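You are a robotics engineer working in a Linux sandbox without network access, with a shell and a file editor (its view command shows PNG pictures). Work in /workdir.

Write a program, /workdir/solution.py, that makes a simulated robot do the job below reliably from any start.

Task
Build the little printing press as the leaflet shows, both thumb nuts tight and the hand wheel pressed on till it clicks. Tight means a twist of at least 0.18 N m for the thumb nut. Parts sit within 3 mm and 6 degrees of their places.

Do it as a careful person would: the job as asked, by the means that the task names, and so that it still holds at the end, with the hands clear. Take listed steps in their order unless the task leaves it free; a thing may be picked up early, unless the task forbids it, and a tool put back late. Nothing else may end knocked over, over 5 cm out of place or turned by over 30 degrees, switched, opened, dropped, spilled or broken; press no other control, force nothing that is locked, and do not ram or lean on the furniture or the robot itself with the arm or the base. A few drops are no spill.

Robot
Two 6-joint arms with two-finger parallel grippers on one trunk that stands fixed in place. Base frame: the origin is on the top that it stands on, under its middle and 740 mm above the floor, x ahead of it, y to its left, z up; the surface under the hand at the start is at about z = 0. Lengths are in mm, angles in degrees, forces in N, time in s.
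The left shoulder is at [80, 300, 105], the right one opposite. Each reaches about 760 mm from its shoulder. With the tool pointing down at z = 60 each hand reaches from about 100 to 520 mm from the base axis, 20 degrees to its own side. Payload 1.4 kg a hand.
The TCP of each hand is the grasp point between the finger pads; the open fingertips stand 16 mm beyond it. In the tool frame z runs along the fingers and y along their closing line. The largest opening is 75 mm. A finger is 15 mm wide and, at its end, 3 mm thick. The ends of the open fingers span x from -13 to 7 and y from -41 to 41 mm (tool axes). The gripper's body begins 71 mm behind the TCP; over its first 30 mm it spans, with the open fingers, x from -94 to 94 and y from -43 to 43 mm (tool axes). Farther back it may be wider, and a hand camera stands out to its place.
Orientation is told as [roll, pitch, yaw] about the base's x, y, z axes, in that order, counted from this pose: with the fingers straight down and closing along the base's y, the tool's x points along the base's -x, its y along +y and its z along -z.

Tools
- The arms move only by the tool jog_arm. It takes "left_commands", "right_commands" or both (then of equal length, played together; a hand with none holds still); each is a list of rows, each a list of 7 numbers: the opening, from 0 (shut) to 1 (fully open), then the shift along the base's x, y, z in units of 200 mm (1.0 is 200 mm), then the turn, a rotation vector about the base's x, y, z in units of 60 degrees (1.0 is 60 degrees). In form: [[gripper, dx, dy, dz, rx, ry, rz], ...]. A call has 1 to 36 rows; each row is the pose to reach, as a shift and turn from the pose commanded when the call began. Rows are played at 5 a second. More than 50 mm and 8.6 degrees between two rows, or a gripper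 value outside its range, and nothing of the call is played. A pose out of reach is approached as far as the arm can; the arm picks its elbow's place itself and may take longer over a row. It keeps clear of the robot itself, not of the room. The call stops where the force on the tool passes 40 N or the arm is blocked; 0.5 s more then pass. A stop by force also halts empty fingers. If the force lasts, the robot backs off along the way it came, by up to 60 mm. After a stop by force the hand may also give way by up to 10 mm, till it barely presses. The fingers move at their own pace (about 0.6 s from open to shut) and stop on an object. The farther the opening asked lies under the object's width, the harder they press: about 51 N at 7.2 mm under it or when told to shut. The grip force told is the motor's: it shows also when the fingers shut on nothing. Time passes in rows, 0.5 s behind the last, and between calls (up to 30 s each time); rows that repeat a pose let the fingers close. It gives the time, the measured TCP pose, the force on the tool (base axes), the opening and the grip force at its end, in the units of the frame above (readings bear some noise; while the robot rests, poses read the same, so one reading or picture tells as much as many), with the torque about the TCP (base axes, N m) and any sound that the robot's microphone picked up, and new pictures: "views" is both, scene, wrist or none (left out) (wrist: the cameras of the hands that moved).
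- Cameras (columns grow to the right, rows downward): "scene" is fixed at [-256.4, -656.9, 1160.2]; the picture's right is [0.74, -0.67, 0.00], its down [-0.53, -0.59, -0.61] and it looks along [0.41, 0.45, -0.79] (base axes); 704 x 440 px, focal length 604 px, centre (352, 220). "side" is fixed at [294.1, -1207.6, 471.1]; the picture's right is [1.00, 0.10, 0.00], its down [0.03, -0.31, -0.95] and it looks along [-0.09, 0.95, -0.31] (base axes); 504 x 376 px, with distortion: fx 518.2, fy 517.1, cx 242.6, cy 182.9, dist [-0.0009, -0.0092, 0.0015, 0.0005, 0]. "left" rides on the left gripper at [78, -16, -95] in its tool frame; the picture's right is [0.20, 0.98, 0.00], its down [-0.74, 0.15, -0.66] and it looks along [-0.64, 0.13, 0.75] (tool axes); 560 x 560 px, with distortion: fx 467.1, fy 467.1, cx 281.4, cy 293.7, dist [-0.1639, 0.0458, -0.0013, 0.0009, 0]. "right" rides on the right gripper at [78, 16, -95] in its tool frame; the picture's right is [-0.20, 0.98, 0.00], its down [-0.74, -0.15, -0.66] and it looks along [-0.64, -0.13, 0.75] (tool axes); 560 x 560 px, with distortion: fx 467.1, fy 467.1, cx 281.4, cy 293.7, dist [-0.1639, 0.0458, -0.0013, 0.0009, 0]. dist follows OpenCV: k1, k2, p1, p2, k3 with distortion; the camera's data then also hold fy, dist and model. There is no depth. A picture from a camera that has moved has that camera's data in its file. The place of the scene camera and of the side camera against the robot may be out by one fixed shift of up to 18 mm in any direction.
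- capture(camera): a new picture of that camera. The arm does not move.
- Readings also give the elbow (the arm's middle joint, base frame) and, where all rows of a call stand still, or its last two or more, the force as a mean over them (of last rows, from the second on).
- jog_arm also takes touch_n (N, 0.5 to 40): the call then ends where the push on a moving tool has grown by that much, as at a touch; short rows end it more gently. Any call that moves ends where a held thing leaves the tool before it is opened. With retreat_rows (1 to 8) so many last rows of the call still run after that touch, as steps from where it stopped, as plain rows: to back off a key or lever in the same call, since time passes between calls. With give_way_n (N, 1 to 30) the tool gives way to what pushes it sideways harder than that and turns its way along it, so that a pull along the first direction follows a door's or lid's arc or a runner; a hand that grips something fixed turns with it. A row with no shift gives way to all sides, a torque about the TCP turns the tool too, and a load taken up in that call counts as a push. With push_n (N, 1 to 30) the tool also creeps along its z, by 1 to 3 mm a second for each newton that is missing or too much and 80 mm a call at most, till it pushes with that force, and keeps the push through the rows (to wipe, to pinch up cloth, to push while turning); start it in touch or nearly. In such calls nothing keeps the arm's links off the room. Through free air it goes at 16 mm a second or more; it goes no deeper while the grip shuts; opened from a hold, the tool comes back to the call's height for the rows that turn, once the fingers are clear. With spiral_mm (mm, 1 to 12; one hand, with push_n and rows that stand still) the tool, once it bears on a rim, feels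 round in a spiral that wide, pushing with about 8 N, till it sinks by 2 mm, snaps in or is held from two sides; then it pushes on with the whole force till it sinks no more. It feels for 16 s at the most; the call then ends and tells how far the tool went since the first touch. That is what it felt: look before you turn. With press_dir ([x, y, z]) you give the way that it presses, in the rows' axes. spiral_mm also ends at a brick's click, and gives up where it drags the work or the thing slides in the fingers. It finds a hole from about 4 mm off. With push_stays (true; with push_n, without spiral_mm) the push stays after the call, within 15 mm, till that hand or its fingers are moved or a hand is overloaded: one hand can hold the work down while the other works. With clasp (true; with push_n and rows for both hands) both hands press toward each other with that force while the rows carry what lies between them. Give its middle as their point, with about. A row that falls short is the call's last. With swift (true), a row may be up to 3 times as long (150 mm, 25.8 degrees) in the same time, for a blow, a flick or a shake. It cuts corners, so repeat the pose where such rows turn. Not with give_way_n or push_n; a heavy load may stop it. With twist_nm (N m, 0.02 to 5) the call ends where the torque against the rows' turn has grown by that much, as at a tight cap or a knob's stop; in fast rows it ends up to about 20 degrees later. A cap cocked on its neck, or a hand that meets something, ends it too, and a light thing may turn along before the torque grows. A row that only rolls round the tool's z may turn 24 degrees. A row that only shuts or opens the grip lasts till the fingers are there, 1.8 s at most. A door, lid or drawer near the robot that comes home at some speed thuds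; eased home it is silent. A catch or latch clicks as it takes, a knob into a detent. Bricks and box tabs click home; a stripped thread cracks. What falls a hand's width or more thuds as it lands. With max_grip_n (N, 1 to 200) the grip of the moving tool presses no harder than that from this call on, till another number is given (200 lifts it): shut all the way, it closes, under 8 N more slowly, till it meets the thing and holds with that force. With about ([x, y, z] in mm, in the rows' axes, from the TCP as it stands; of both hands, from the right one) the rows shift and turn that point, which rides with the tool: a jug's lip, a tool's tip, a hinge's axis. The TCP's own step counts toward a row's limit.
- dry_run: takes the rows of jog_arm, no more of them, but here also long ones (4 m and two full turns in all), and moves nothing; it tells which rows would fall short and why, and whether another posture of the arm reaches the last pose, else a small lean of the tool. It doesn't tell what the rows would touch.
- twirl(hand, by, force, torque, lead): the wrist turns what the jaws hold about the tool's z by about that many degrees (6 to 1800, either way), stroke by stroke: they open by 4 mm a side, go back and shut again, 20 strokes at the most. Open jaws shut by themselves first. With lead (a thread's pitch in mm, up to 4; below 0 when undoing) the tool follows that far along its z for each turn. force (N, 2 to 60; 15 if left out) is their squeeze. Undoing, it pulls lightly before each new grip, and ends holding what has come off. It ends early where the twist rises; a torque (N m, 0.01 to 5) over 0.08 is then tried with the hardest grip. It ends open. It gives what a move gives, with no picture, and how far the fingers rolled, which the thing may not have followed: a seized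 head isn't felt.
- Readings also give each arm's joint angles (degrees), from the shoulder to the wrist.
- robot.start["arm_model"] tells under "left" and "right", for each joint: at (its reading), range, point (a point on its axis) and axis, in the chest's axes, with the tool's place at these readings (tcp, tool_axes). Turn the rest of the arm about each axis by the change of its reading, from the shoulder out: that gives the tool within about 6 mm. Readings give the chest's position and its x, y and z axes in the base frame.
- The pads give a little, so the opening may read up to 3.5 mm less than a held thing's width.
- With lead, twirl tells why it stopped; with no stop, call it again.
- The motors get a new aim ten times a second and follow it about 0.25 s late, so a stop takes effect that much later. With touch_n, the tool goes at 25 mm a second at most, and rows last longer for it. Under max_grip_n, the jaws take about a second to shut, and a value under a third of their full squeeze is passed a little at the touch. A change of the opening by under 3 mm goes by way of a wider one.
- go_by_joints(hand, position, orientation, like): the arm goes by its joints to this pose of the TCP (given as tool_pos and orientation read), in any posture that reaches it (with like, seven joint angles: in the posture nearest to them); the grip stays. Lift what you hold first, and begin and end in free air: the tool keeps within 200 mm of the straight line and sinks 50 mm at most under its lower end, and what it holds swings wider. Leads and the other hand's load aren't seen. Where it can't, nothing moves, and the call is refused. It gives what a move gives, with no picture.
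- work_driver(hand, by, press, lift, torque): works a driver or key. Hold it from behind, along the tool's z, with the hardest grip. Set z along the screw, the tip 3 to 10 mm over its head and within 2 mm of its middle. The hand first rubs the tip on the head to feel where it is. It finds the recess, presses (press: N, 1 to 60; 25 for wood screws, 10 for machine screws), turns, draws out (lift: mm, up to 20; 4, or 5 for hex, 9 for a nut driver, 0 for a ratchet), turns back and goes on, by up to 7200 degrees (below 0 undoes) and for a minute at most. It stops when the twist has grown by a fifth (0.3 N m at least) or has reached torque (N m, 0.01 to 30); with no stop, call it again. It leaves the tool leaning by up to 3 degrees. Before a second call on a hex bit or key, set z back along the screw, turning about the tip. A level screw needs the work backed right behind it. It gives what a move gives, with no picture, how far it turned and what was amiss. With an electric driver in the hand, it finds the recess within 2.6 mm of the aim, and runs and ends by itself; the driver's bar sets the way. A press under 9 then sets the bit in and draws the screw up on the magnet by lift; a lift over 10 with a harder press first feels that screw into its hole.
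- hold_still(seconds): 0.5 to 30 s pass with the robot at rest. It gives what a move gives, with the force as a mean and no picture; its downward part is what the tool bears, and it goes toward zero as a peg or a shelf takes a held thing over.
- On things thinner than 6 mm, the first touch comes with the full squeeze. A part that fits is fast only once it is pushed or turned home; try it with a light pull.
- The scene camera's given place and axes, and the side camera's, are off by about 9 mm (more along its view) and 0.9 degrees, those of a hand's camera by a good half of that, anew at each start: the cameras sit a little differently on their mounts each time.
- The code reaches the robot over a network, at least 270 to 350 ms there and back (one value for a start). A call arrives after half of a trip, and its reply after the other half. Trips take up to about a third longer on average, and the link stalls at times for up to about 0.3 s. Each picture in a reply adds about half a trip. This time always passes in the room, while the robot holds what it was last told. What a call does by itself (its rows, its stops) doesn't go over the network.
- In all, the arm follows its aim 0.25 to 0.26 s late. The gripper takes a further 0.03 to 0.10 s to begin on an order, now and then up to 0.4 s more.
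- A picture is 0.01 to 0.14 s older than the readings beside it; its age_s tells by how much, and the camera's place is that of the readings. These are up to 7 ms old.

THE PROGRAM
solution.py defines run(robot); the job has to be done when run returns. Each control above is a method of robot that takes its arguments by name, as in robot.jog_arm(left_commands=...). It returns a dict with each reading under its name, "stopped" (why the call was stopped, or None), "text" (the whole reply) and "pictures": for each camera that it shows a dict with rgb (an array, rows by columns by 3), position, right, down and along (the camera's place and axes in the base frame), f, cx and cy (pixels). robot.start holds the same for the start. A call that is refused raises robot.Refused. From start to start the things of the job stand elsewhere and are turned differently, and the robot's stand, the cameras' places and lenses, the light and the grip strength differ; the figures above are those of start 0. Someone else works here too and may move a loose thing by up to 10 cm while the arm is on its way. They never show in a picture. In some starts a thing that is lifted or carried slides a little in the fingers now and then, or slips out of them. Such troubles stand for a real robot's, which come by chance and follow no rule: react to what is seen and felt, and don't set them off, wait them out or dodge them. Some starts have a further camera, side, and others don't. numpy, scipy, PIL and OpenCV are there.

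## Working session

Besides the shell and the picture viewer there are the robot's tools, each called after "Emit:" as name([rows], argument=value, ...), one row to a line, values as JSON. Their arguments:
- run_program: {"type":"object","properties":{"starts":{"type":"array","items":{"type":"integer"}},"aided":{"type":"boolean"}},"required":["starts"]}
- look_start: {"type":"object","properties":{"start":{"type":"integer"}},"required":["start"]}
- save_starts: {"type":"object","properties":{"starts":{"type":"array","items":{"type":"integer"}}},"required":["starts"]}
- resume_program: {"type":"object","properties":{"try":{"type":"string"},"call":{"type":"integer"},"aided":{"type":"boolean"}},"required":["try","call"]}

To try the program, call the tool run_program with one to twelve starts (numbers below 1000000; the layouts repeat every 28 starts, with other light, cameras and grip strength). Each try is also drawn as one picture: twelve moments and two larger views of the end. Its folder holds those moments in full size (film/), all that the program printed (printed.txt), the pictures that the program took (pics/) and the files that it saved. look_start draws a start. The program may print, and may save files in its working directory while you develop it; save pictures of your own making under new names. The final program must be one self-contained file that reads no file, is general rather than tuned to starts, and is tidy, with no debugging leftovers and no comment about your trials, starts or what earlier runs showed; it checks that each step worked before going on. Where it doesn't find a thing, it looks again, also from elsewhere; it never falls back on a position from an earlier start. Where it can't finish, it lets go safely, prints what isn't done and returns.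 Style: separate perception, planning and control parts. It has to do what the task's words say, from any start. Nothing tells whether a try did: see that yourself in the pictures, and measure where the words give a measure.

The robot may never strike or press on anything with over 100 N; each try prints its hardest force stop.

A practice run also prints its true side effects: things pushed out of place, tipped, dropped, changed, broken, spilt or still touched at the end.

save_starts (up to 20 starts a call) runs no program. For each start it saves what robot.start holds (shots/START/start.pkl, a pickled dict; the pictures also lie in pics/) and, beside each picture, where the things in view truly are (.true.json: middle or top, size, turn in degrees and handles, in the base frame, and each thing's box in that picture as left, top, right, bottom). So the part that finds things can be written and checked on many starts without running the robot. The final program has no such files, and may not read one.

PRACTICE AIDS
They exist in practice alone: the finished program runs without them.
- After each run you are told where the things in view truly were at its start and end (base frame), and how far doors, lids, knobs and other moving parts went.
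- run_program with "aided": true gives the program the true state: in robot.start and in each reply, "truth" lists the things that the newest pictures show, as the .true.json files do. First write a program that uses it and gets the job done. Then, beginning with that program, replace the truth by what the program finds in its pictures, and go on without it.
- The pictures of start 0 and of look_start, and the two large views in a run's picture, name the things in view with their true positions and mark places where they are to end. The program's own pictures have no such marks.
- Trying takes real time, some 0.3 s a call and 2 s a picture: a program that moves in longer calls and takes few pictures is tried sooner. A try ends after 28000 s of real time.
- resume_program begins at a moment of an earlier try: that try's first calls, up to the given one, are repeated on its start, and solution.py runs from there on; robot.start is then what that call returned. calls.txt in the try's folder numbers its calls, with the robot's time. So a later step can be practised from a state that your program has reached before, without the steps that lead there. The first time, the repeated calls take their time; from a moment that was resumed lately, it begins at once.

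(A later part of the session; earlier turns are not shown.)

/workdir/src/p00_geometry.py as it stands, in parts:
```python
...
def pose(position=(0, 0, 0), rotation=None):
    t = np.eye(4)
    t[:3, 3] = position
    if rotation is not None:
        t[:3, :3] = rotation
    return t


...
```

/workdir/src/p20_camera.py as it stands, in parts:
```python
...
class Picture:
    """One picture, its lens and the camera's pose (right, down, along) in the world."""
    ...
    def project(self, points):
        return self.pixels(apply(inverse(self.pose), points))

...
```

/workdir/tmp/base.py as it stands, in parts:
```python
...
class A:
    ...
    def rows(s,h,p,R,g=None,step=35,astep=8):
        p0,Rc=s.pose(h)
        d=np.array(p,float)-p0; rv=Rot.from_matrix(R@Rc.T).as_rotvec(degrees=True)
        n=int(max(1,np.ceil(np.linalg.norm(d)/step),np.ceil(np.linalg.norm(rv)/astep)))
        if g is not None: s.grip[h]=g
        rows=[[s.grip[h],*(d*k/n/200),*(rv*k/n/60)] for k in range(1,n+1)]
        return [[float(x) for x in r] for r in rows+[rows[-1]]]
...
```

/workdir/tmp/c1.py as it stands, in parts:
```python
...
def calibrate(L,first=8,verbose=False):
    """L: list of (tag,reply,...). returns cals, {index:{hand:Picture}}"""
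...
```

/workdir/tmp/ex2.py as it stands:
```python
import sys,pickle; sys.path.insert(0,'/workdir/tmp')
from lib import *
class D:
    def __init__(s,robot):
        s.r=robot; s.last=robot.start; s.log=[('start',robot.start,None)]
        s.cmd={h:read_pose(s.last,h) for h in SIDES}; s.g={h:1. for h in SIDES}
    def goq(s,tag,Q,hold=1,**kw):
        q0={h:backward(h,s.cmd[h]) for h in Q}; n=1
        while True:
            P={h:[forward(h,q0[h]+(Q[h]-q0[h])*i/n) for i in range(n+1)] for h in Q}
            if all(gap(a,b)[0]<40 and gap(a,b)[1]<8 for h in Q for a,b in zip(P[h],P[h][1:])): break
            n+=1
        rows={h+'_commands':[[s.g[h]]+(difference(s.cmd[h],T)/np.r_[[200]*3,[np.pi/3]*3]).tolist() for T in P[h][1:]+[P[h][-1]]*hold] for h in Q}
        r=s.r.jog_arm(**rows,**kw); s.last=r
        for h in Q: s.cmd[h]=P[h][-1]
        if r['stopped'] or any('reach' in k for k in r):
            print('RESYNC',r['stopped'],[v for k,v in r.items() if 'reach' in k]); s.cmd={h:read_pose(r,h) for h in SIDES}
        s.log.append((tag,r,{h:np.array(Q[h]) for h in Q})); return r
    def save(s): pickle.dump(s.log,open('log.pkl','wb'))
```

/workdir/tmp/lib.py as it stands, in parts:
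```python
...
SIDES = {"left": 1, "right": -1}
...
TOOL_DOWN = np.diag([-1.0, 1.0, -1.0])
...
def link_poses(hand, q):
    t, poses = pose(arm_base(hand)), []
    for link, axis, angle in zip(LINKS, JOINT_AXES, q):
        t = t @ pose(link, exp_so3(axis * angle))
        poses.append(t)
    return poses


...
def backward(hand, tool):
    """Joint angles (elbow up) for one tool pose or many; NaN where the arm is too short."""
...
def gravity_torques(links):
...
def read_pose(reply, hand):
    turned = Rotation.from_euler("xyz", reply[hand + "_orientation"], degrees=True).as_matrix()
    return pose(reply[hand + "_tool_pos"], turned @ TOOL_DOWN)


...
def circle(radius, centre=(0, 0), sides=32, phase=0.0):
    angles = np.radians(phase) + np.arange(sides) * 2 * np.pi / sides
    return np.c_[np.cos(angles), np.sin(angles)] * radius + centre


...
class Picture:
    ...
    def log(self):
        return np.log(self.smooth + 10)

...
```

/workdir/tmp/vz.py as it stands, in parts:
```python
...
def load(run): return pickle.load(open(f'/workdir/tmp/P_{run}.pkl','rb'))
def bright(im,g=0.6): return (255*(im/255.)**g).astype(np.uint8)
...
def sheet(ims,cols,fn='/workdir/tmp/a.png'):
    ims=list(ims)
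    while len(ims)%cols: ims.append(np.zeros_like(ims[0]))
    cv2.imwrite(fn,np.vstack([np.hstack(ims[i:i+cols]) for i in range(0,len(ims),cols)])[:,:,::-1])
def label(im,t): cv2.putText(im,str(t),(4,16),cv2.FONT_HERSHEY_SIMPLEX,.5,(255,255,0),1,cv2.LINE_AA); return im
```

View /workdir/tmp/a.png

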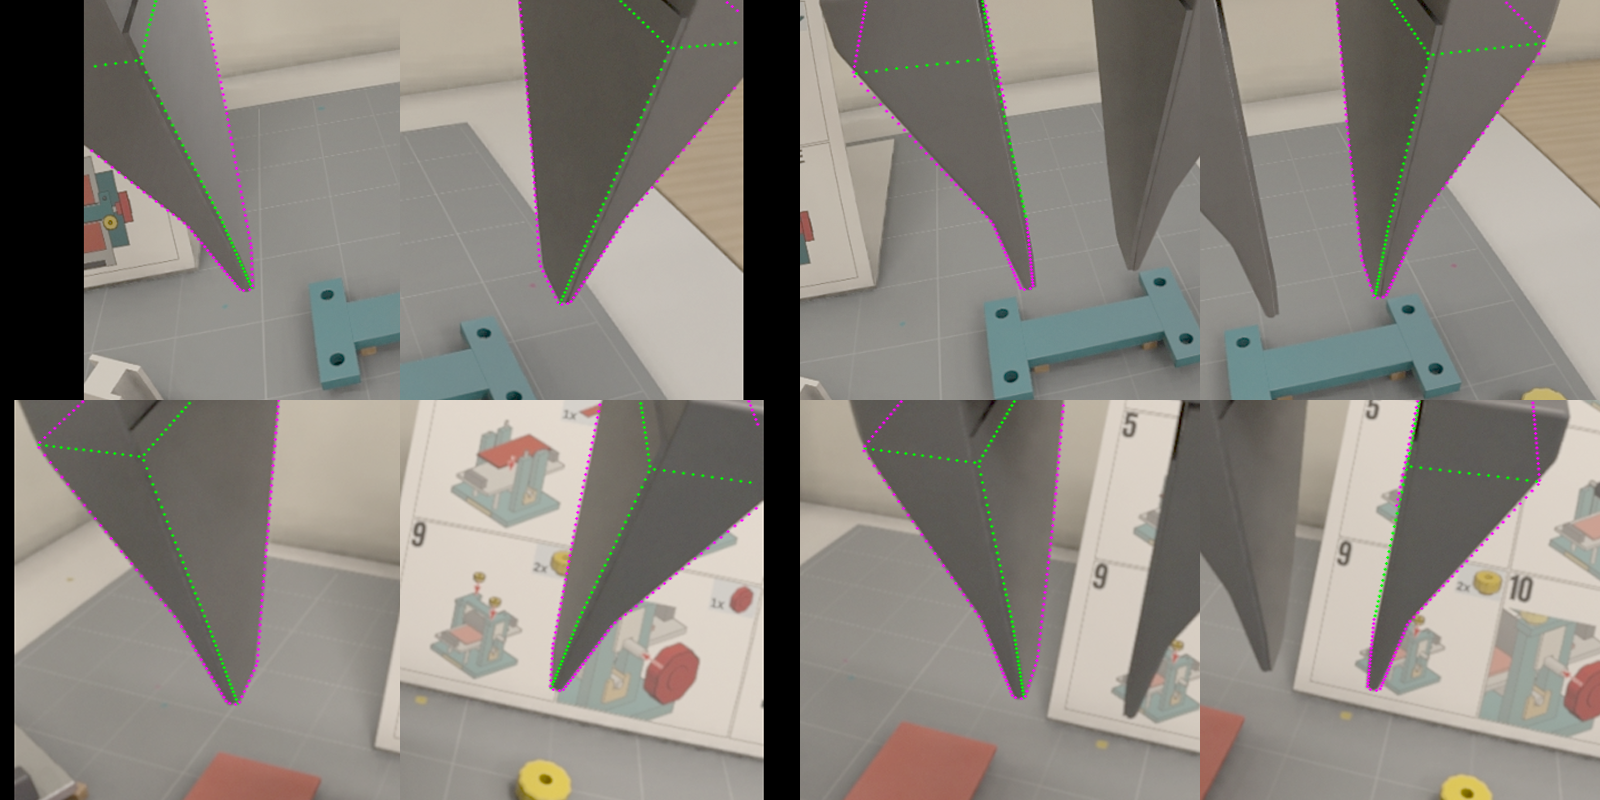

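```bash
cd /workdir
python3 - <<'E'
import pickle,numpy as np
T=pickle.load(open('/workdir/tmp/T.pkl','rb'))
for k in sorted(T):
    tr=T[k]; b=[t for t in tr if t['name']=='grey work board'][0]; a=np.radians(b['yaw']+90); R=np.array([[np.cos(a),np.sin(a)],[-np.sin(a),np.cos(a)]])
    f=[t for t in tr if t['name']=='press frame'][0]
    s=f"{k} B{b['centre'][0]:.0f},{b['centre'][1]:.0f} F{f['centre'][0]:.0f},{f['centre'][1]:.0f},{f['yaw']:.0f}"+(f" tilt{f['tilt']}" if f['tilt'] else '')+' |'
    for t in tr:
        if 'bearing' in t['name'] or 'nut' in t['name']:
            r=R@(np.array(t['centre'][:2])-b['centre'][:2]); on=abs(r[0])<270 and abs(r[1])<460
            s+=f" {t['name'][0]}({t['centre'][0]:.0f},{t['centre'][1]:.0f}{'' if on else ' OFF'}{' T%d'%t['tilt'] if t['tilt'] else ''})"
        if 'bed' in t['name']: s+=f" BED({t['centre'][0]:.0f},{t['centre'][1]:.0f},{t['yaw']:.0f},T{t['tilt']})"
    print(s,len(tr))
E
```

```text
0 B396,17 F300,75,-180 | b(114,-2 OFF T26) w(359,-168) b(302,461) w(234,-293) BED(346,365,92,T0) t(115,-92 OFF T42) t(322,-405) 16
1 B459,121 F211,137,179 | b(334,54) w(224,-132) b(483,34) w(550,-228) BED(355,529,-143,T7) t(401,157) t(500,-13) 16
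2 B396,258 F366,300,-172 | b(257,440) w(142,105) b(162,237) w(383,105) BED(430,610,-128,T3) t(182,191) t(208,-165) 15
3 B430,104 F300,125,142 | b(145,283 OFF T21) w(174,71) b(448,120) w(322,-244) BED(370,495,140,T4) t(397,-105) t(218,-225) 16
4 B476,131 F414,222,64 | b(391,29) w(465,38) b(156,134 OFF) w(310,67) BED(377,519,-79,T0) t(413,-298) t(249,110) 16
5 B431,189 F404,198,97 | b(271,86) w(128,-7 OFF T90) b(144,217 OFF T13) w(192,140) BED(377,572,-130,T4) t(200,211) t(394,301) 16
6 B392,133 F165,122,110 | b(192,466) w(276,-311) b(225,242) w(399,-68) BED(368,565,155,T6) t(263,-73) t(396,237) 15
7 B473,98 F320,105,12 | b(496,245) w(316,-242) b(406,295) w(137,110 OFF) BED(398,519,66,T3) t(454,-347) t(359,-201) 15
8 B473,148 F386,177,-56 | b(245,217) w(217,-37) b(444,0) w(165,228 OFF) BED(319,541,62,T4) t(205,53) t(386,23) 16
9 B404,293 F321,254,19 | b(233,329) w(163,5) b(304,372) w(176,-260 OFF) BED(190,636,120,T4) t(488,-60) t(341,6) 16
10 B434,67 F307,89,153 | b(459,9) w(422,-131) b(446,214) w(223,-334) BED(328,495,43,T6) t(361,-54) t(537,-246) 16
11 B479,173 F294,201,58 | b(503,350) w(525,-75) b(368,369) w(318,-303 OFF T15) BED(479,498,88,T9) t(137,-59 OFF) t(274,-193) 16
12 B473,141 F228,183,-160 | b(423,455) w(207,34) b(239,318) w(267,67) BED(265,496,103,T4) t(542,-145) t(462,145) 16
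13 B453,177 F189,179,76 | b(187,368) w(482,223) b(374,120) w(197,-41) BED(283,566,-50,T4) t(320,-97) t(326,216) 16
14 B448,136 F400,186,-62 | b(375,582) w(195,58) b(518,394) w(303,-12) BED(381,509,-92,T0) t(375,14) t(200,-70) 16
15 B460,198 F404,189,77 | b(205,389) w(447,34) b(222,288) w(273,305) BED(458,610,13,T9) t(360,-99) t(516,-171) 15
16 B435,184 F174,188,177 | b(196,368) w(414,251) b(200,460) w(195,26) BED(404,614,30,T6) t(363,178) t(276,236) 16
17 B439,153 F329,161,-94 | b(455,260) w(470,197) b(424,105) w(461,154) BED(456,595,-143,T7) t(158,234 OFF) t(188,133) 16
18 B461,52 F351,56,-92 | b(219,51) w(459,22) b(469,70) w(210,-192) BED(313,420,129,T4) t(238,158) t(447,-64) 16
19 B423,198 F380,81,16 | b(210,155) w(43,111 OFF) b(160,433) w(206,-122) BED(316,611,167,T6) t(156,95) t(185,-9) 16
20 B425,83 F201,69,9 | b(321,285) w(291,-69) b(182,250) w(432,55) BED(323,493,36,T7) t(264,183) t(304,-157) 16
21 B443,183 F224,163,-41 | b(475,81) w(436,240) b(453,304) w(520,-83) BED(358,582,98,T0) t(219,-33) t(291,-148) 16
22 B429,135 F387,204,-77 | b(215,16) w(263,-310) b(202,131) w(444,40) BED(295,587,-29,T5) t(518,-198) t(199,-125) 16
23 B473,148 F413,69,16 | b(411,258) w(210,-155) b(266,261) w(327,208) BED(266,496,-95,T4) t(167,130 OFF) t(341,-123) 16
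24 B445,176 F411,142,104 | b(284,55) w(225,97) b(197,217) w(339,20) BED(295,614,-15,T6) t(198,139) t(220,-71) 16
25 B422,110 F361,9,166 | b(393,217) w(161,200) b(291,402) w(487,-222) BED(369,541,-24,T0) t(419,164) 15
26 B473,198 F213,183,-34 | b(444,303) w(356,83) b(210,304) w(470,-232) BED(374,606,-15,T5) t(505,172) t(171,2 OFF) 16
27 B448,171 F359,134,91 | w(314,-256) b(336,16) w(513,-83) BED(405,615,-168,T5) t(181,55) t(296,-107) 15
```

```bash
cd /workdir; cat > tmp/h1.py <<'E'
from vz import *
L=pickle.load(open('runs/011_start10/log.pkl','rb'))
for h in SIDES:
    Hs=[(np.degrees(Q[h]),np.degrees(backward(h,read_pose(r,h)))) for t,r,Q in L if t=='hyst']
    c0=Hs[0][0]; print(np.array([c-c0 for c,m in Hs]).T[0]); print(np.array([m-c0 for c,m in Hs]).T)
print(L[-1][1]['text'][:1500])
E
python3 tmp/h1.py
```

```text
[ 0.    0.15  0.3   0.45  0.6   0.75  0.9   1.05  1.2   1.05  0.9   0.75  0.6   0.45  0.3   0.15 -0.   -0.15 -0.3  -0.45 -0.6  -0.75 -0.9  -1.05 -1.2  -1.05 -0.9  -0.75 -0.6  -0.45 -0.3  -0.15  0.
  0.15  0.3   0.45  0.6 ]
[[ 0.26  0.19  0.26  0.31  0.63  0.65  0.89  1.05  1.23  1.03  1.01  0.76  0.81  0.31  0.39  0.11  0.11 -0.19 -0.07 -0.42 -0.3  -0.19 -0.7  -0.67 -0.8  -0.92 -0.83 -0.79 -0.64 -0.36 -0.62 -0.45
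  -0.09 -0.14  0.09  0.09  0.49]
 [-0.29 -0.04 -0.01 -0.01  0.12  0.39  0.58  0.66  1.19  1.17  1.13  0.71  0.73  0.59  0.51  0.36  0.24 -0.06 -0.24 -0.34 -0.48 -0.73 -0.89 -0.99 -0.89 -1.08 -1.26 -1.17 -1.12 -0.79 -0.7  -0.51
  -0.19  0.17  0.18  0.13  0.29]
 [ 0.22  0.19  0.27  0.94  0.93  1.08  1.07  1.17  1.12  1.14  1.13  1.04  0.97  0.71  0.38  0.26  0.06  0.01 -0.09 -0.21 -0.34 -0.51 -0.57 -0.95 -1.1  -0.87 -0.55 -0.47 -0.45 -0.35 -0.28 -0.22
  -0.02  0.15  0.25  0.66  0.61]
 [ 0.1   0.38  0.36  0.2   0.38  0.56  0.68  0.71  1.13  1.14  0.88  0.7   0.74  0.63  0.44  0.4   0.32 -0.02 -0.25 -0.32 -0.45 -0.53 -0.91 -0.93 -0.88 -1.11 -1.06 -0.93 -0.9  -0.53 -0.49 -0.34
  -0.27  0.2   0.3   0.23  0.43]
 [ 0.21  0.24  0.24  0.25  0.62  0.62  0.94  1.05  1.19  1.2   1.18  0.98  0.87  0.61  0.61  0.29  0.3  -0.12  0.11 -0.48 -0.35 -0.38 -0.74 -0.79 -0.74 -0.78 -0.75 -0.76 -0.74 -0.33 -0.47 -0.45
  -0.08 -0.09  0.22  0.14  0.49]
 [ 0.06  0.18  0.15  0.2   0.52  0.54  0.67  0.74  1.01  1.01  0.9   0.84  0.79  0.5   0.47  0.4   0.4  -0.09  0.03 -0.31 -0.19 -0.27 -0.48 -0.93 -0.77 -0.88 -0.79 -0.85 -0.81 -0.44 -0.59 -0.53
  -0.29  0.06  0.09  0.19  0.38]]
[ 0.    0.15  0.3   0.45  0.6   0.75  0.9   1.05  1.2   1.05  0.9   0.75  0.6   0.45  0.3   0.15 -0.   -0.15 -0.3  -0.45 -0.6  -0.75 -0.9  -1.05 -1.2  -1.05 -0.9  -0.75 -0.6  -0.45 -0.3  -0.15  0.
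  0.15  0.3   0.45  0.6 ]
[[-0.26 -0.14 -0.05  0.23  0.34  0.77  0.6   0.62  0.54  0.73  0.8   0.69  0.41  0.5   0.7   0.38  0.07 -0.26 -0.21 -0.7  -0.56 -0.64 -0.84 -0.99 -1.04 -0.99 -0.95 -0.78 -0.71 -0.43 -0.37 -0.19
  -0.26 -0.21  0.07  0.23  0.44]
 [ 0.26  0.25  0.25  0.4   0.51  0.46  0.77  0.85  0.95  1.07  0.99  0.97  0.81  0.62  0.48  0.29  0.19  0.07  0.11 -0.28 -0.38 -0.45 -0.68 -0.79 -0.93 -1.02 -1.07 -0.96 -0.78 -0.6  -0.48 -0.22
  -0.22 -0.01  0.46  0.45  0.76]
 [-0.12 -0.12  0.51  0.5   0.54  0.76  0.84  1.07  1.27  1.15  1.13  0.92  0.77  0.57  0.29  0.31 -0.02 -0.04 -0.4  -0.27 -0.36 -0.72 -0.66 -0.86 -0.88 -0.97 -0.83 -0.76 -0.35 -0.38 -0.27 -0.21
  -0.01  0.06  0.26  0.41  0.48]
 [-0.11 -0.   -0.04  0.03  0.38  0.41  0.61  0.81  0.91  1.01  0.92  0.94  0.75  0.64  0.45  0.22  0.26  0.1   0.12 -0.52 -0.43 -0.5  -0.73 -0.91 -1.05 -0.87 -1.07 -0.94 -0.83 -0.59 -0.52 -0.25
  -0.24 -0.12  0.1   0.07  0.48]
 [-0.09 -0.06 -0.03  0.38  0.4   0.65  0.63  0.82  0.83  0.94  0.96  0.94  0.51  0.63  0.66  0.26  0.24 -0.14 -0.15 -0.56 -0.45 -0.48 -0.94 -0.86 -0.88 -0.89 -0.88 -0.86 -0.83 -0.5  -0.47 -0.17
  -0.17 -0.15  0.19  0.21  0.35]
 [-0.35 -0.23 -0.14 -0.07  0.43  0.65  0.59  0.61  0.63  0.72  0.79  0.67  0.5   0.59  0.68  0.27  0.16 -0.15 -0.2  -0.58 -0.54 -0.61 -0.81 -0.85 -0.89 -0.95 -0.9  -0.84 -0.77 -0.7  -0.26 -0.28
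  -0.25 -0.2  -0.03  0.03  0.24]]
t: 176.8
left_tool_pos: [296.4, 300.9, 166.0]
left_orientation: [-0.4, -13.0, 0.1]
left_contact_force: [-3.3, -2.3, -2.1]
left_moment: [-0.04, -0.09, 0.1]
left_opening: 0.2
left_grasp_force: 45.7
left_joint angles: [-0.5, -9.4, 0.0, 103.0, 73.4, 89.5, -0.4]
left_elbow: [36.9, 299.3, 365.3]
right_tool_pos: [297.1, -299.0, 164.8]
right_orientation: [-0.3, -12.6, 0.2]
right_contact_force: [2.1, -0.3, 1.7]
right_moment: [-0.05, 0.04, -0.05]
right_opening: 0.0
right_grasp_force: 45.4
right_joint angles: [0.4, -8.9, 0.0, 102.9, 73.4, 90.3, 0.3]
right_elbow: [38.9, -298.0, 367.4]
left joints allow a turn about the tool's z of: [120.0, -130.0]
right joints allow a turn about the tool's z of: [120.0, -120.0]
chest position: [0.1, 0.0, 105.1]
chest axes: [[1.0, 0.0, 0.0], [0.0, 1.0, 0.0], [0.0, 0.0, 1.0]]
```

```bash
cd /workdir; cat > solution.py <<'E'
import sys; sys.path.insert(0,'/workdir/tmp')
from ex2 import *
def run(robot):
    a=D(robot); h='right'; out=[]
    a.goq('go',{h:backward(h,pose([365,-190,60],TOOL_DOWN))})
    def j(tag,rows,**k):
        r=robot.jog_arm(right_commands=[[0,x/200,y/200,z/200,0,0,0] for x,y,z in rows],**k); out.append((tag,rows[-1],{k:v for k,v in r.items() if k not in('truth','pictures')})); return r
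    for i in range(10): j('zero',[(0,0,0)])
    for i in range(10): j('zero3',[(0,0,0)]*3)
    for i in range(12): j('tiny',[(0,0,.05)])
    for i in range(12): j('step',[(0,0,-1)])
    for i in range(12): j('stephold',[(0,0,1)]*3)
    for i in range(12): j('steptouch',[(0,0,-1)],touch_n=5)
    for i in range(12): j('big',[(0,0,(1 if i%2==0 else -1)*k*4) for k in range(1,6)])
    for n in (2,4,8):
        j('touch%d'%n,[(0,0,-k*2) for k in range(1,21)],touch_n=n)
        j('after',[(0,0,0)]*3); j('up',[(0,0,10)]*2)
    j('push',[(0,0,0)]*10,push_n=8); j('after',[(0,0,0)]*3)
    j('spiral',[(0,0,0)]*3,push_n=10,spiral_mm=2); j('after',[(0,0,0)]*3); j('up',[(0,0,10)]*2)
    j('down',[(0,0,-10)]*2)
    for i in range(10): j('press',[(0,0,-1)]*3)
    j('up',[(0,0,20)]*2)
    pickle.dump(out,open('log.pkl','wb'))
E
```

```text
(no output)
```

Emit:
run_program(starts=[18], aided=true)

```text
start 18: the program ran to its end; ended at 162 s after 107 calls; force stops 0; side effects: board press is still touched; picture: runs/012_start18/film.png
truly, at the start (base frame, mm): press frame middle [351.0, 56.0, 73.0], turned -92.0 degrees; brass lower bearing middle [219.0, 51.0, 18.0], turned 82.0 degrees; white upper bearing middle [459.0, 22.0, 26.0], turned -156.0 degrees; brass lower bearing middle [469.0, 70.0, 18.0], turned 156.0 degrees; white upper bearing middle [210.0, -192.0, 26.0], turned -49.0 degrees; steel roller middle [281.0, 259.0, 22.0], turned 178.0 degrees; black rubber roller middle [264.0, -150.0, 22.0], turned 178.0 degrees; press bed middle [313.0, 420.0, 24.0], turned 129.0 degrees; red felt pad middle [431.0, 308.0, 16.0], turned -92.0 degrees; teal top bridge middle [437.0, -282.0, 18.0], turned -92.0 degrees; thumb nut middle [238.0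, 158.0, 14.0], turned 33.0 degrees; thumb nut middle [447.0, -64.0, 14.0], turned -48.0 degrees; red hand wheel middle [311.0, -324.0, 33.0], turned -2.0 degrees; grey work board middle [461.0, 52.0, 7.0], turned -92.0 degrees; leaflet middle [619.0, 46.0, 139.0], turned -92.0 degrees; yellow t-shirt middle [351.0, -689.0, 33.0]
truly, at the end (base frame, mm): press frame middle [351.0, 56.0, 73.0], turned -92.0 degrees; brass lower bearing middle [219.0, 51.0, 18.0], turned 82.0 degrees; white upper bearing middle [459.0, 22.0, 26.0], turned -156.0 degrees; brass lower bearing middle [469.0, 70.0, 18.0], turned 156.0 degrees; white upper bearing middle [210.0, -192.0, 26.0], turned -49.0 degrees; steel roller middle [281.0, 259.0, 22.0], turned 178.0 degrees; black rubber roller middle [264.0, -150.0, 22.0], turned 178.0 degrees; press bed middle [313.0, 420.0, 24.0], turned 129.0 degrees; red felt pad middle [431.0, 308.0, 16.0], turned -92.0 degrees; teal top bridge middle [437.0, -282.0, 18.0], turned -92.0 degrees; thumb nut middle [238.0, 158.0, 14.0], turned 33.0 degrees; thumb nut middle [447.0, -64.0, 14.0], turned -48.0 degrees; red hand wheel middle [312.0, -324.0, 33.0], turned -2.0 degrees; grey work board middle [461.0, 52.0, 7.0], turned -92.0 degrees; leaflet middle [619.0, 46.0, 139.0], turned -92.0 degrees
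```

```bash
cd /workdir; cat > tmp/h2.py <<'E'
from vz import *
L=pickle.load(open('runs/012_start18/log.pkl','rb'))
tags=[]
for t,_,r in L:
    if t not in tags: tags.append(t)
for t in tags[:7]:
    P=np.array([r['right_tool_pos']+r['right_orientation'] for tt,_,r in L if tt==t]); print(t,'mean',P.mean(0),'\n',(P-[365,-190,60,0,0,0]).T[:3])
for t,row,r in L:
    if t in tags[7:]: print(t,r['right_tool_pos'],r['right_orientation'],r['right_contact_force'],r['stopped'],{k:v for k,v in r.items() if not k.startswith(('left','right','chest','text','stopped'))})
E
python3 tmp/h2.py; cat runs/012_start18/printed.txt | tail -5
```

```text
zero mean [ 365.1  -189.12   59.25    0.      0.19    0.  ] 
 [[ 0.1  0.1  0.1  0.1  0.1  0.1  0.1  0.1  0.1  0.1]
 [ 0.8  0.8  0.9  0.9  0.9  0.9  0.9  0.9  0.9  0.9]
 [-0.8 -0.8 -0.8 -0.8 -0.8 -0.7 -0.7 -0.7 -0.7 -0.7]]
zero3 mean [ 365.1  -189.02   59.36    0.      0.1     0.  ] 
 [[ 0.1  0.1  0.1  0.1  0.1  0.1  0.1  0.1  0.1  0.1]
 [ 0.9  0.9  1.   1.   1.   1.   1.   1.   1.   1. ]
 [-0.7 -0.7 -0.7 -0.7 -0.6 -0.6 -0.6 -0.6 -0.6 -0.6]]
tiny mean [ 365.1  -189.47   59.5     0.      0.12   -0.06] 
 [[ 0.1  0.1  0.1  0.2  0.2  0.3  0.3  0.3  0.3 -0.3 -0.2 -0.2]
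 [ 1.   1.   1.   0.8  0.4  0.4  0.4  0.4  0.4  0.2  0.2  0.2]
 [-0.6 -0.6 -0.6 -0.4 -0.5 -0.5 -0.5 -0.5 -0.5 -0.4 -0.5 -0.4]]
step mean [ 365.07 -189.7    55.93    0.05    0.01   -0.07] 
 [[ 0.1  0.1 -0.7  0.1  0.1  0.6  0.3 -0.4 -0.2  0.2  0.   0.6]
 [-0.1  0.2  0.7 -0.2 -0.5  0.1  0.5  0.3  0.7  0.7  0.4  0.8]
 [-0.3 -0.4 -1.7 -2.3 -2.9 -3.9 -3.8 -5.4 -5.8 -6.6 -7.7 -8.1]]
stephold mean [ 364.44 -189.83   54.32    0.03    0.16   -0.06] 
 [[ 0.3  0.   0.  -0.7 -0.7 -1.2 -0.8 -1.  -1.  -0.6 -0.4 -0.6]
 [ 0.3  0.5  0.5  0.2  0.  -0.1  0.1 -0.2 -0.2  0.3  0.4  0.3]
 [-8.6 -8.7 -8.7 -8.1 -7.3 -7.  -5.3 -4.2 -4.2 -3.2 -1.6 -1.2]]
steptouch mean [ 364.72 -189.39   57.11    0.      0.18    0.04] 
 [[-0.2  0.2  0.1  0.3 -0.9 -0.4 -0.6  0.1  0.1 -0.8 -0.8 -0.4]
 [ 1.   0.   0.5  0.6  0.7  0.8  0.9  0.7  0.9  0.4  0.7  0.1]
 [-1.1 -1.5 -1.5 -1.9 -2.5 -2.8 -2.8 -3.4 -3.5 -4.6 -4.5 -4.6]]
big mean [ 364.88 -189.55   65.28    0.02    0.12    0.02] 
 [[-0.9  1.2 -0.8  0.6 -0.6  0.3 -1.3  1.  -0.7 -0.4 -0.8  1. ]
 [ 0.   0.4  0.5  0.7 -0.7  0.5  0.3  0.4  0.7  0.5  0.8  1.3]
 [12.2 -1.7 12.4 -1.7 12.6 -1.9 11.9 -1.6 12.4 -2.6 12.9 -1.5]]
touch2 [365.0, -189.9, 56.9] [0.1, -0.1, 0.0] [0.5, 0.6, -0.8] stopped in row 2 (right hand): the force on the tool changed by as much as was asked; the commanded pose now lies on the row's line, as far along as the tool got {'t': 107.2}
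after [364.6, -189.9, 56.9] [0.1, 0.0, 0.0] [0.1, -0.1, -0.4] None {'t': 108.6}
up [363.1, -190.0, 63.8] [-0.1, 0.4, 0.0] [-0.1, 1.0, -1.3] None {'t': 109.9}
touch4 [364.6, -190.0, 62.7] [0.0, 0.2, 0.0] [-1.4, 0.5, 0.7] stopped in row 3 (right hand): the force on the tool changed by as much as was asked; the commanded pose now lies on the row's line, as far along as the tool got {'t': 111.4}
after [364.6, -190.0, 62.7] [0.0, 0.2, 0.0] [0.3, -0.3, -0.2] None {'t': 112.8}
up [364.1, -189.9, 70.0] [-0.1, 0.5, 0.0] [-0.7, -0.1, -2.1] None {'t': 114.1}
touch8 [364.1, -189.4, 65.6] [-0.1, 0.3, 0.0] [-0.2, -0.4, 0.5] stopped in row 6 (right hand): the force on the tool changed by as much as was asked; the commanded pose now lies on the row's line, as far along as the tool got {'t': 116.0}
after [364.5, -190.1, 65.7] [0.0, 0.3, -0.1] [0.5, 0.2, 0.3] None {'t': 117.5}
up [363.7, -190.5, 72.7] [-0.1, 0.6, -0.1] [-0.1, 0.8, -1.1] None {'t': 118.7}
push [365.1, -190.1, 45.3] [0.1, -0.1, -0.1] [0.6, 0.7, 0.0] None {'t': 121.5}
after [364.9, -190.1, 45.3] [0.1, -0.1, -0.1] [-0.3, -0.3, 0.4] None {'t': 123.0}
spiral [366.2, -189.5, 20.4] [0.4, -0.4, 0.3] [5.2, 1.8, 12.3] None {'t': 141.8, 'the right tool went since the first touch': [0.0, 0.1, 0.0]}
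after [366.2, -189.9, 20.3] [0.4, -0.4, 0.3] [2.2, 0.8, 12.2] None {'t': 143.2}
up [366.1, -189.9, 20.9] [0.4, -0.4, 0.3] [-1.7, -0.4, 6.5] None {'t': 144.5}
down [366.2, -189.9, 20.3] [0.4, -0.4, 0.3] [1.4, -0.2, 12.0] None {'t': 145.7}
press [366.3, -190.0, 20.2] [0.4, -0.4, 0.3] [0.4, 1.6, 12.2] None {'t': 147.2}
press [366.3, -189.9, 20.0] [0.4, -0.4, 0.3] [0.6, 1.1, 11.7] None {'t': 148.6}
press [366.3, -189.9, 19.9] [0.4, -0.4, 0.3] [0.6, 0.4, 13.0] None {'t': 150.0}
press [366.3, -189.9, 19.9] [0.4, -0.4, 0.3] [0.6, 1.0, 13.6] None {'t': 151.5}
press [366.3, -189.8, 19.8] [0.4, -0.4, 0.3] [0.4, 0.6, 14.3] None {'t': 152.9}
press [366.3, -189.8, 19.7] [0.4, -0.4, 0.3] [0.6, 1.0, 15.2] None {'t': 154.4}
press [366.2, -189.6, 19.7] [0.4, -0.4, 0.3] [1.7, -0.7, 14.6] None {'t': 155.8}
press [366.2, -189.5, 19.6] [0.5, -0.4, 0.3] [3.0, 1.3, 17.2] None {'t': 157.2}
press [366.3, -189.6, 19.5] [0.5, -0.4, 0.3] [2.7, 0.0, 17.1] None {'t': 158.7}
press [366.2, -189.6, 19.5] [0.5, -0.4, 0.3] [3.3, 0.7, 16.2] None {'t': 160.1}
up [366.2, -190.2, 20.6] [0.4, -0.3, 0.2] [-4.4, -0.4, 6.1] None {'t': 161.4}
```

```bash
cd /workdir; cat > tmp/h3.py <<'E'
from vz import *
R=[]
for s in (0,10,20,34):
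    L=pickle.load(open(f'runs/011_start{s}/log.pkl','rb'))
    for h in SIDES:
        prev=None;A=[]
        for t,r,Q in L:
            q=backward(h,read_pose(r,h))
            if t=='cal': A.append((np.degrees(q-Q[h]),np.degrees(Q[h]-prev),gravity_torques(link_poses(h,q))))
            prev=q
        A=np.array(A); R.append(A)
        print(s,h,'lag',[round(float(-np.mean((A[:,0,j]-A[:,0,j].mean())*np.sign(A[:,1,j]))),2) for j in range(6)],'mean',A[:,0].mean(0))
A=np.vstack([a-np.r_[[a[:,0].mean(0)],np.zeros((2,6))] for a in R])
for j in range(6):
    e,d,ta=A[:,0,j],A[:,1,j],A[:,2,j]; ok=abs(d)>1.5; sg=np.sign(d)
    M=np.c_[np.ones(len(e)),ta,sg,sg*abs(ta),sg*np.minimum(abs(d),30)/30][ok]; x=np.linalg.lstsq(M,e[ok],rcond=None)[0]; print(j,x,'tau',ta.mean().round(2),ta.std().round(2),'res',(e[ok]-M@x).std().round(2))
L=pickle.load(open('runs/012_start18/log.pkl','rb')); cmd=np.array([365,-190,60.])
for t,row,r in L:
    cmd=cmd+row
    if t=='steptouch': break
    if t in('step','stephold'): print(t,np.degrees(backward('right',read_pose(r,'right'))-backward('right',pose(cmd,TOOL_DOWN))))
print(gravity_torques(link_poses('right',backward('right',pose(cmd,TOOL_DOWN)))))
E
python3 tmp/h3.py
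```

```text
0 left lag [0.11, 0.21, 0.17, 0.08, 0.27, 0.22] mean [-0.06 -0.04  0.09 -0.07 -0.01 -0.03]
0 right lag [0.13, 0.15, 0.16, 0.1, 0.24, 0.28] mean [-0.03  0.04  0.03  0.03  0.04  0.03]
10 left lag [0.12, 0.17, 0.16, 0.15, 0.29, 0.22] mean [ 0.01  0.02 -0.02  0.09 -0.01  0.08]
10 right lag [0.2, 0.1, 0.12, 0.07, 0.29, 0.16] mean [-0.03 -0.06  0.17 -0.13  0.03 -0.04]
20 left lag [0.08, 0.15, 0.22, 0.16, 0.21, 0.14] mean [ 0.01 -0.13  0.15 -0.04 -0.   -0.01]
20 right lag [0.11, 0.21, 0.18, 0.15, 0.27, 0.22] mean [ 0.05  0.08 -0.04 -0.03  0.02  0.06]
34 left lag [0.21, 0.11, 0.16, 0.17, 0.18, 0.23] mean [ 0.   -0.05  0.08 -0.03  0.05 -0.1 ]
34 right lag [0.24, 0.19, 0.23, 0.14, 0.26, 0.19] mean [ 0.03  0.01  0.09 -0.1   0.02  0.02]
0 [-0.   -0.   -0.13  0.   -0.04] tau 0.0 0.0 res 0.17
1 [ 0.01  0.    0.01 -0.03 -0.05] tau 4.47 1.93 res 0.16
2 [ 0.09 -0.01  0.62 -0.13 -0.14] tau 5.71 0.25 res 0.23
3 [-0.04  0.07 -0.03 -0.11 -0.15] tau 0.55 0.23 res 0.2
4 [-0.01 -0.1  -0.16 -0.14 -0.16] tau 0.0 0.22 res 0.16
5 [-0.    0.34 -0.12 -1.8  -0.05] tau -0.0 0.03 res 0.19
step [-0.04  0.09 -0.14  0.14 -0.03  0.06]
step [-0.    0.07 -0.32  0.34 -0.03  0.1 ]
step [ 0.11  0.05 -0.2   0.34 -0.06  0.11]
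step [-0.06  0.04 -0.3   0.35 -0.03  0.04]
step [-0.12 -0.   -0.33  0.43 -0.03  0.08]
step [-0.05 -0.06 -0.28  0.22 -0.07  0.05]
step [ 0.01 -0.06 -0.52  0.55 -0.1   0.11]
step [ 0.05 -0.16 -0.23  0.4   0.    0.15]
step [ 0.07 -0.15 -0.39  0.51 -0.1   0.07]
step [ 0.07 -0.17 -0.43  0.48 -0.07  0.07]
step [ 0.03 -0.23 -0.33  0.43 -0.07  0.03]
step [ 0.08 -0.2  -0.52  0.5  -0.03  0.08]
stephold [-0.01 -0.13 -0.25  0.26 -0.07  0.09]
stephold [ 0.03 -0.12 -0.01  0.   -0.07  0.13]
stephold [ 0.03 -0.07  0.16 -0.21 -0.07  0.13]
stephold [ 0.04 -0.01  0.2  -0.09 -0.03  0.14]
stephold [ 0.01 -0.01  0.25 -0.14 -0.03  0.11]
stephold [ 0.    0.09  0.29 -0.1  -0.09  0.  ]
stephold [ 0.03  0.06  0.16 -0.03 -0.06  0.03]
stephold [-0.04  0.08  0.12  0.08 -0.09  0.06]
stephold [-0.04  0.13  0.29 -0.13 -0.09  0.06]
stephold [ 0.03  0.25  0.13 -0.09 -0.09  0.03]
stephold [ 0.04  0.27 -0.04  0.06 -0.09  0.04]
stephold [ 0.03  0.24  0.13 -0.09 -0.09  0.03]
[ 0.    8.69  5.36 -0.07  0.02 -0.  ]
```

```bash
cd /workdir
python3 - <<'E'
import sys; sys.path.insert(0,'tmp')
from vz import *
ims=[]
for s in range(28):
    st=pickle.load(open(f'shots/{s}/start.pkl','rb'))
    if 'side' in st['pictures']:
        p=Picture(st['pictures']['side']); im=cv2.resize(bright(p.rgb),None,fx=1.5,fy=1.5)
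        for z in range(0,501,50):
            for c in ((0,0),(60,300),(60,-300)):
                u=p.project(np.array([*c,z],float))*1.5; cv2.circle(im,(int(u[0]),int(u[1])),2,(255,0,0),-1)
        print(s,p.pose[:3,3].round(),end='; '); ims.append(label(cv2.resize(im,(756,564)),s))
sheet(ims[:4],2)
E
```

```text
0 [  294. -1208.   471.]; 1 [-324. -509.  526.]; 2 [ -607. -1140.   846.]; 3 [ -657. -1150.   794.]; 4 [ -702. -1260.   477.]; 5 [ -14.  406. 1096.]; 6 [-285. -597.  496.]; 7 [ 445. -806.  432.]; 8 [-253. -475.  564.]; 9 [-184.  395. 1438.]; 10 [ -766. -1777.   506.]; 11 [-403. -869.  444.]; 12 [ 256. -714.  496.]; 13 [-463. -882.  394.]; 14 [ -672. -1127.   683.]; 15 [ 300. -718.  479.]; 16 [ -780. -1022.   862.]; 17 [-313. -872.  645.]; 18 [  504. -1092.   618.]; 19 [   89. -1047.   591.]; 20 [ -860. -1754.   562.]; 21 [ -88.  463. 1378.]; 22 [ -668. -1113.   826.]; 23 [  168. -1444.   636.]; 24 [-1074. -1442.   872.]; 25 [-818. -965.  874.]; 26 [-105.  542. 1403.]; 27 [-433. -404.  423.]; 
```

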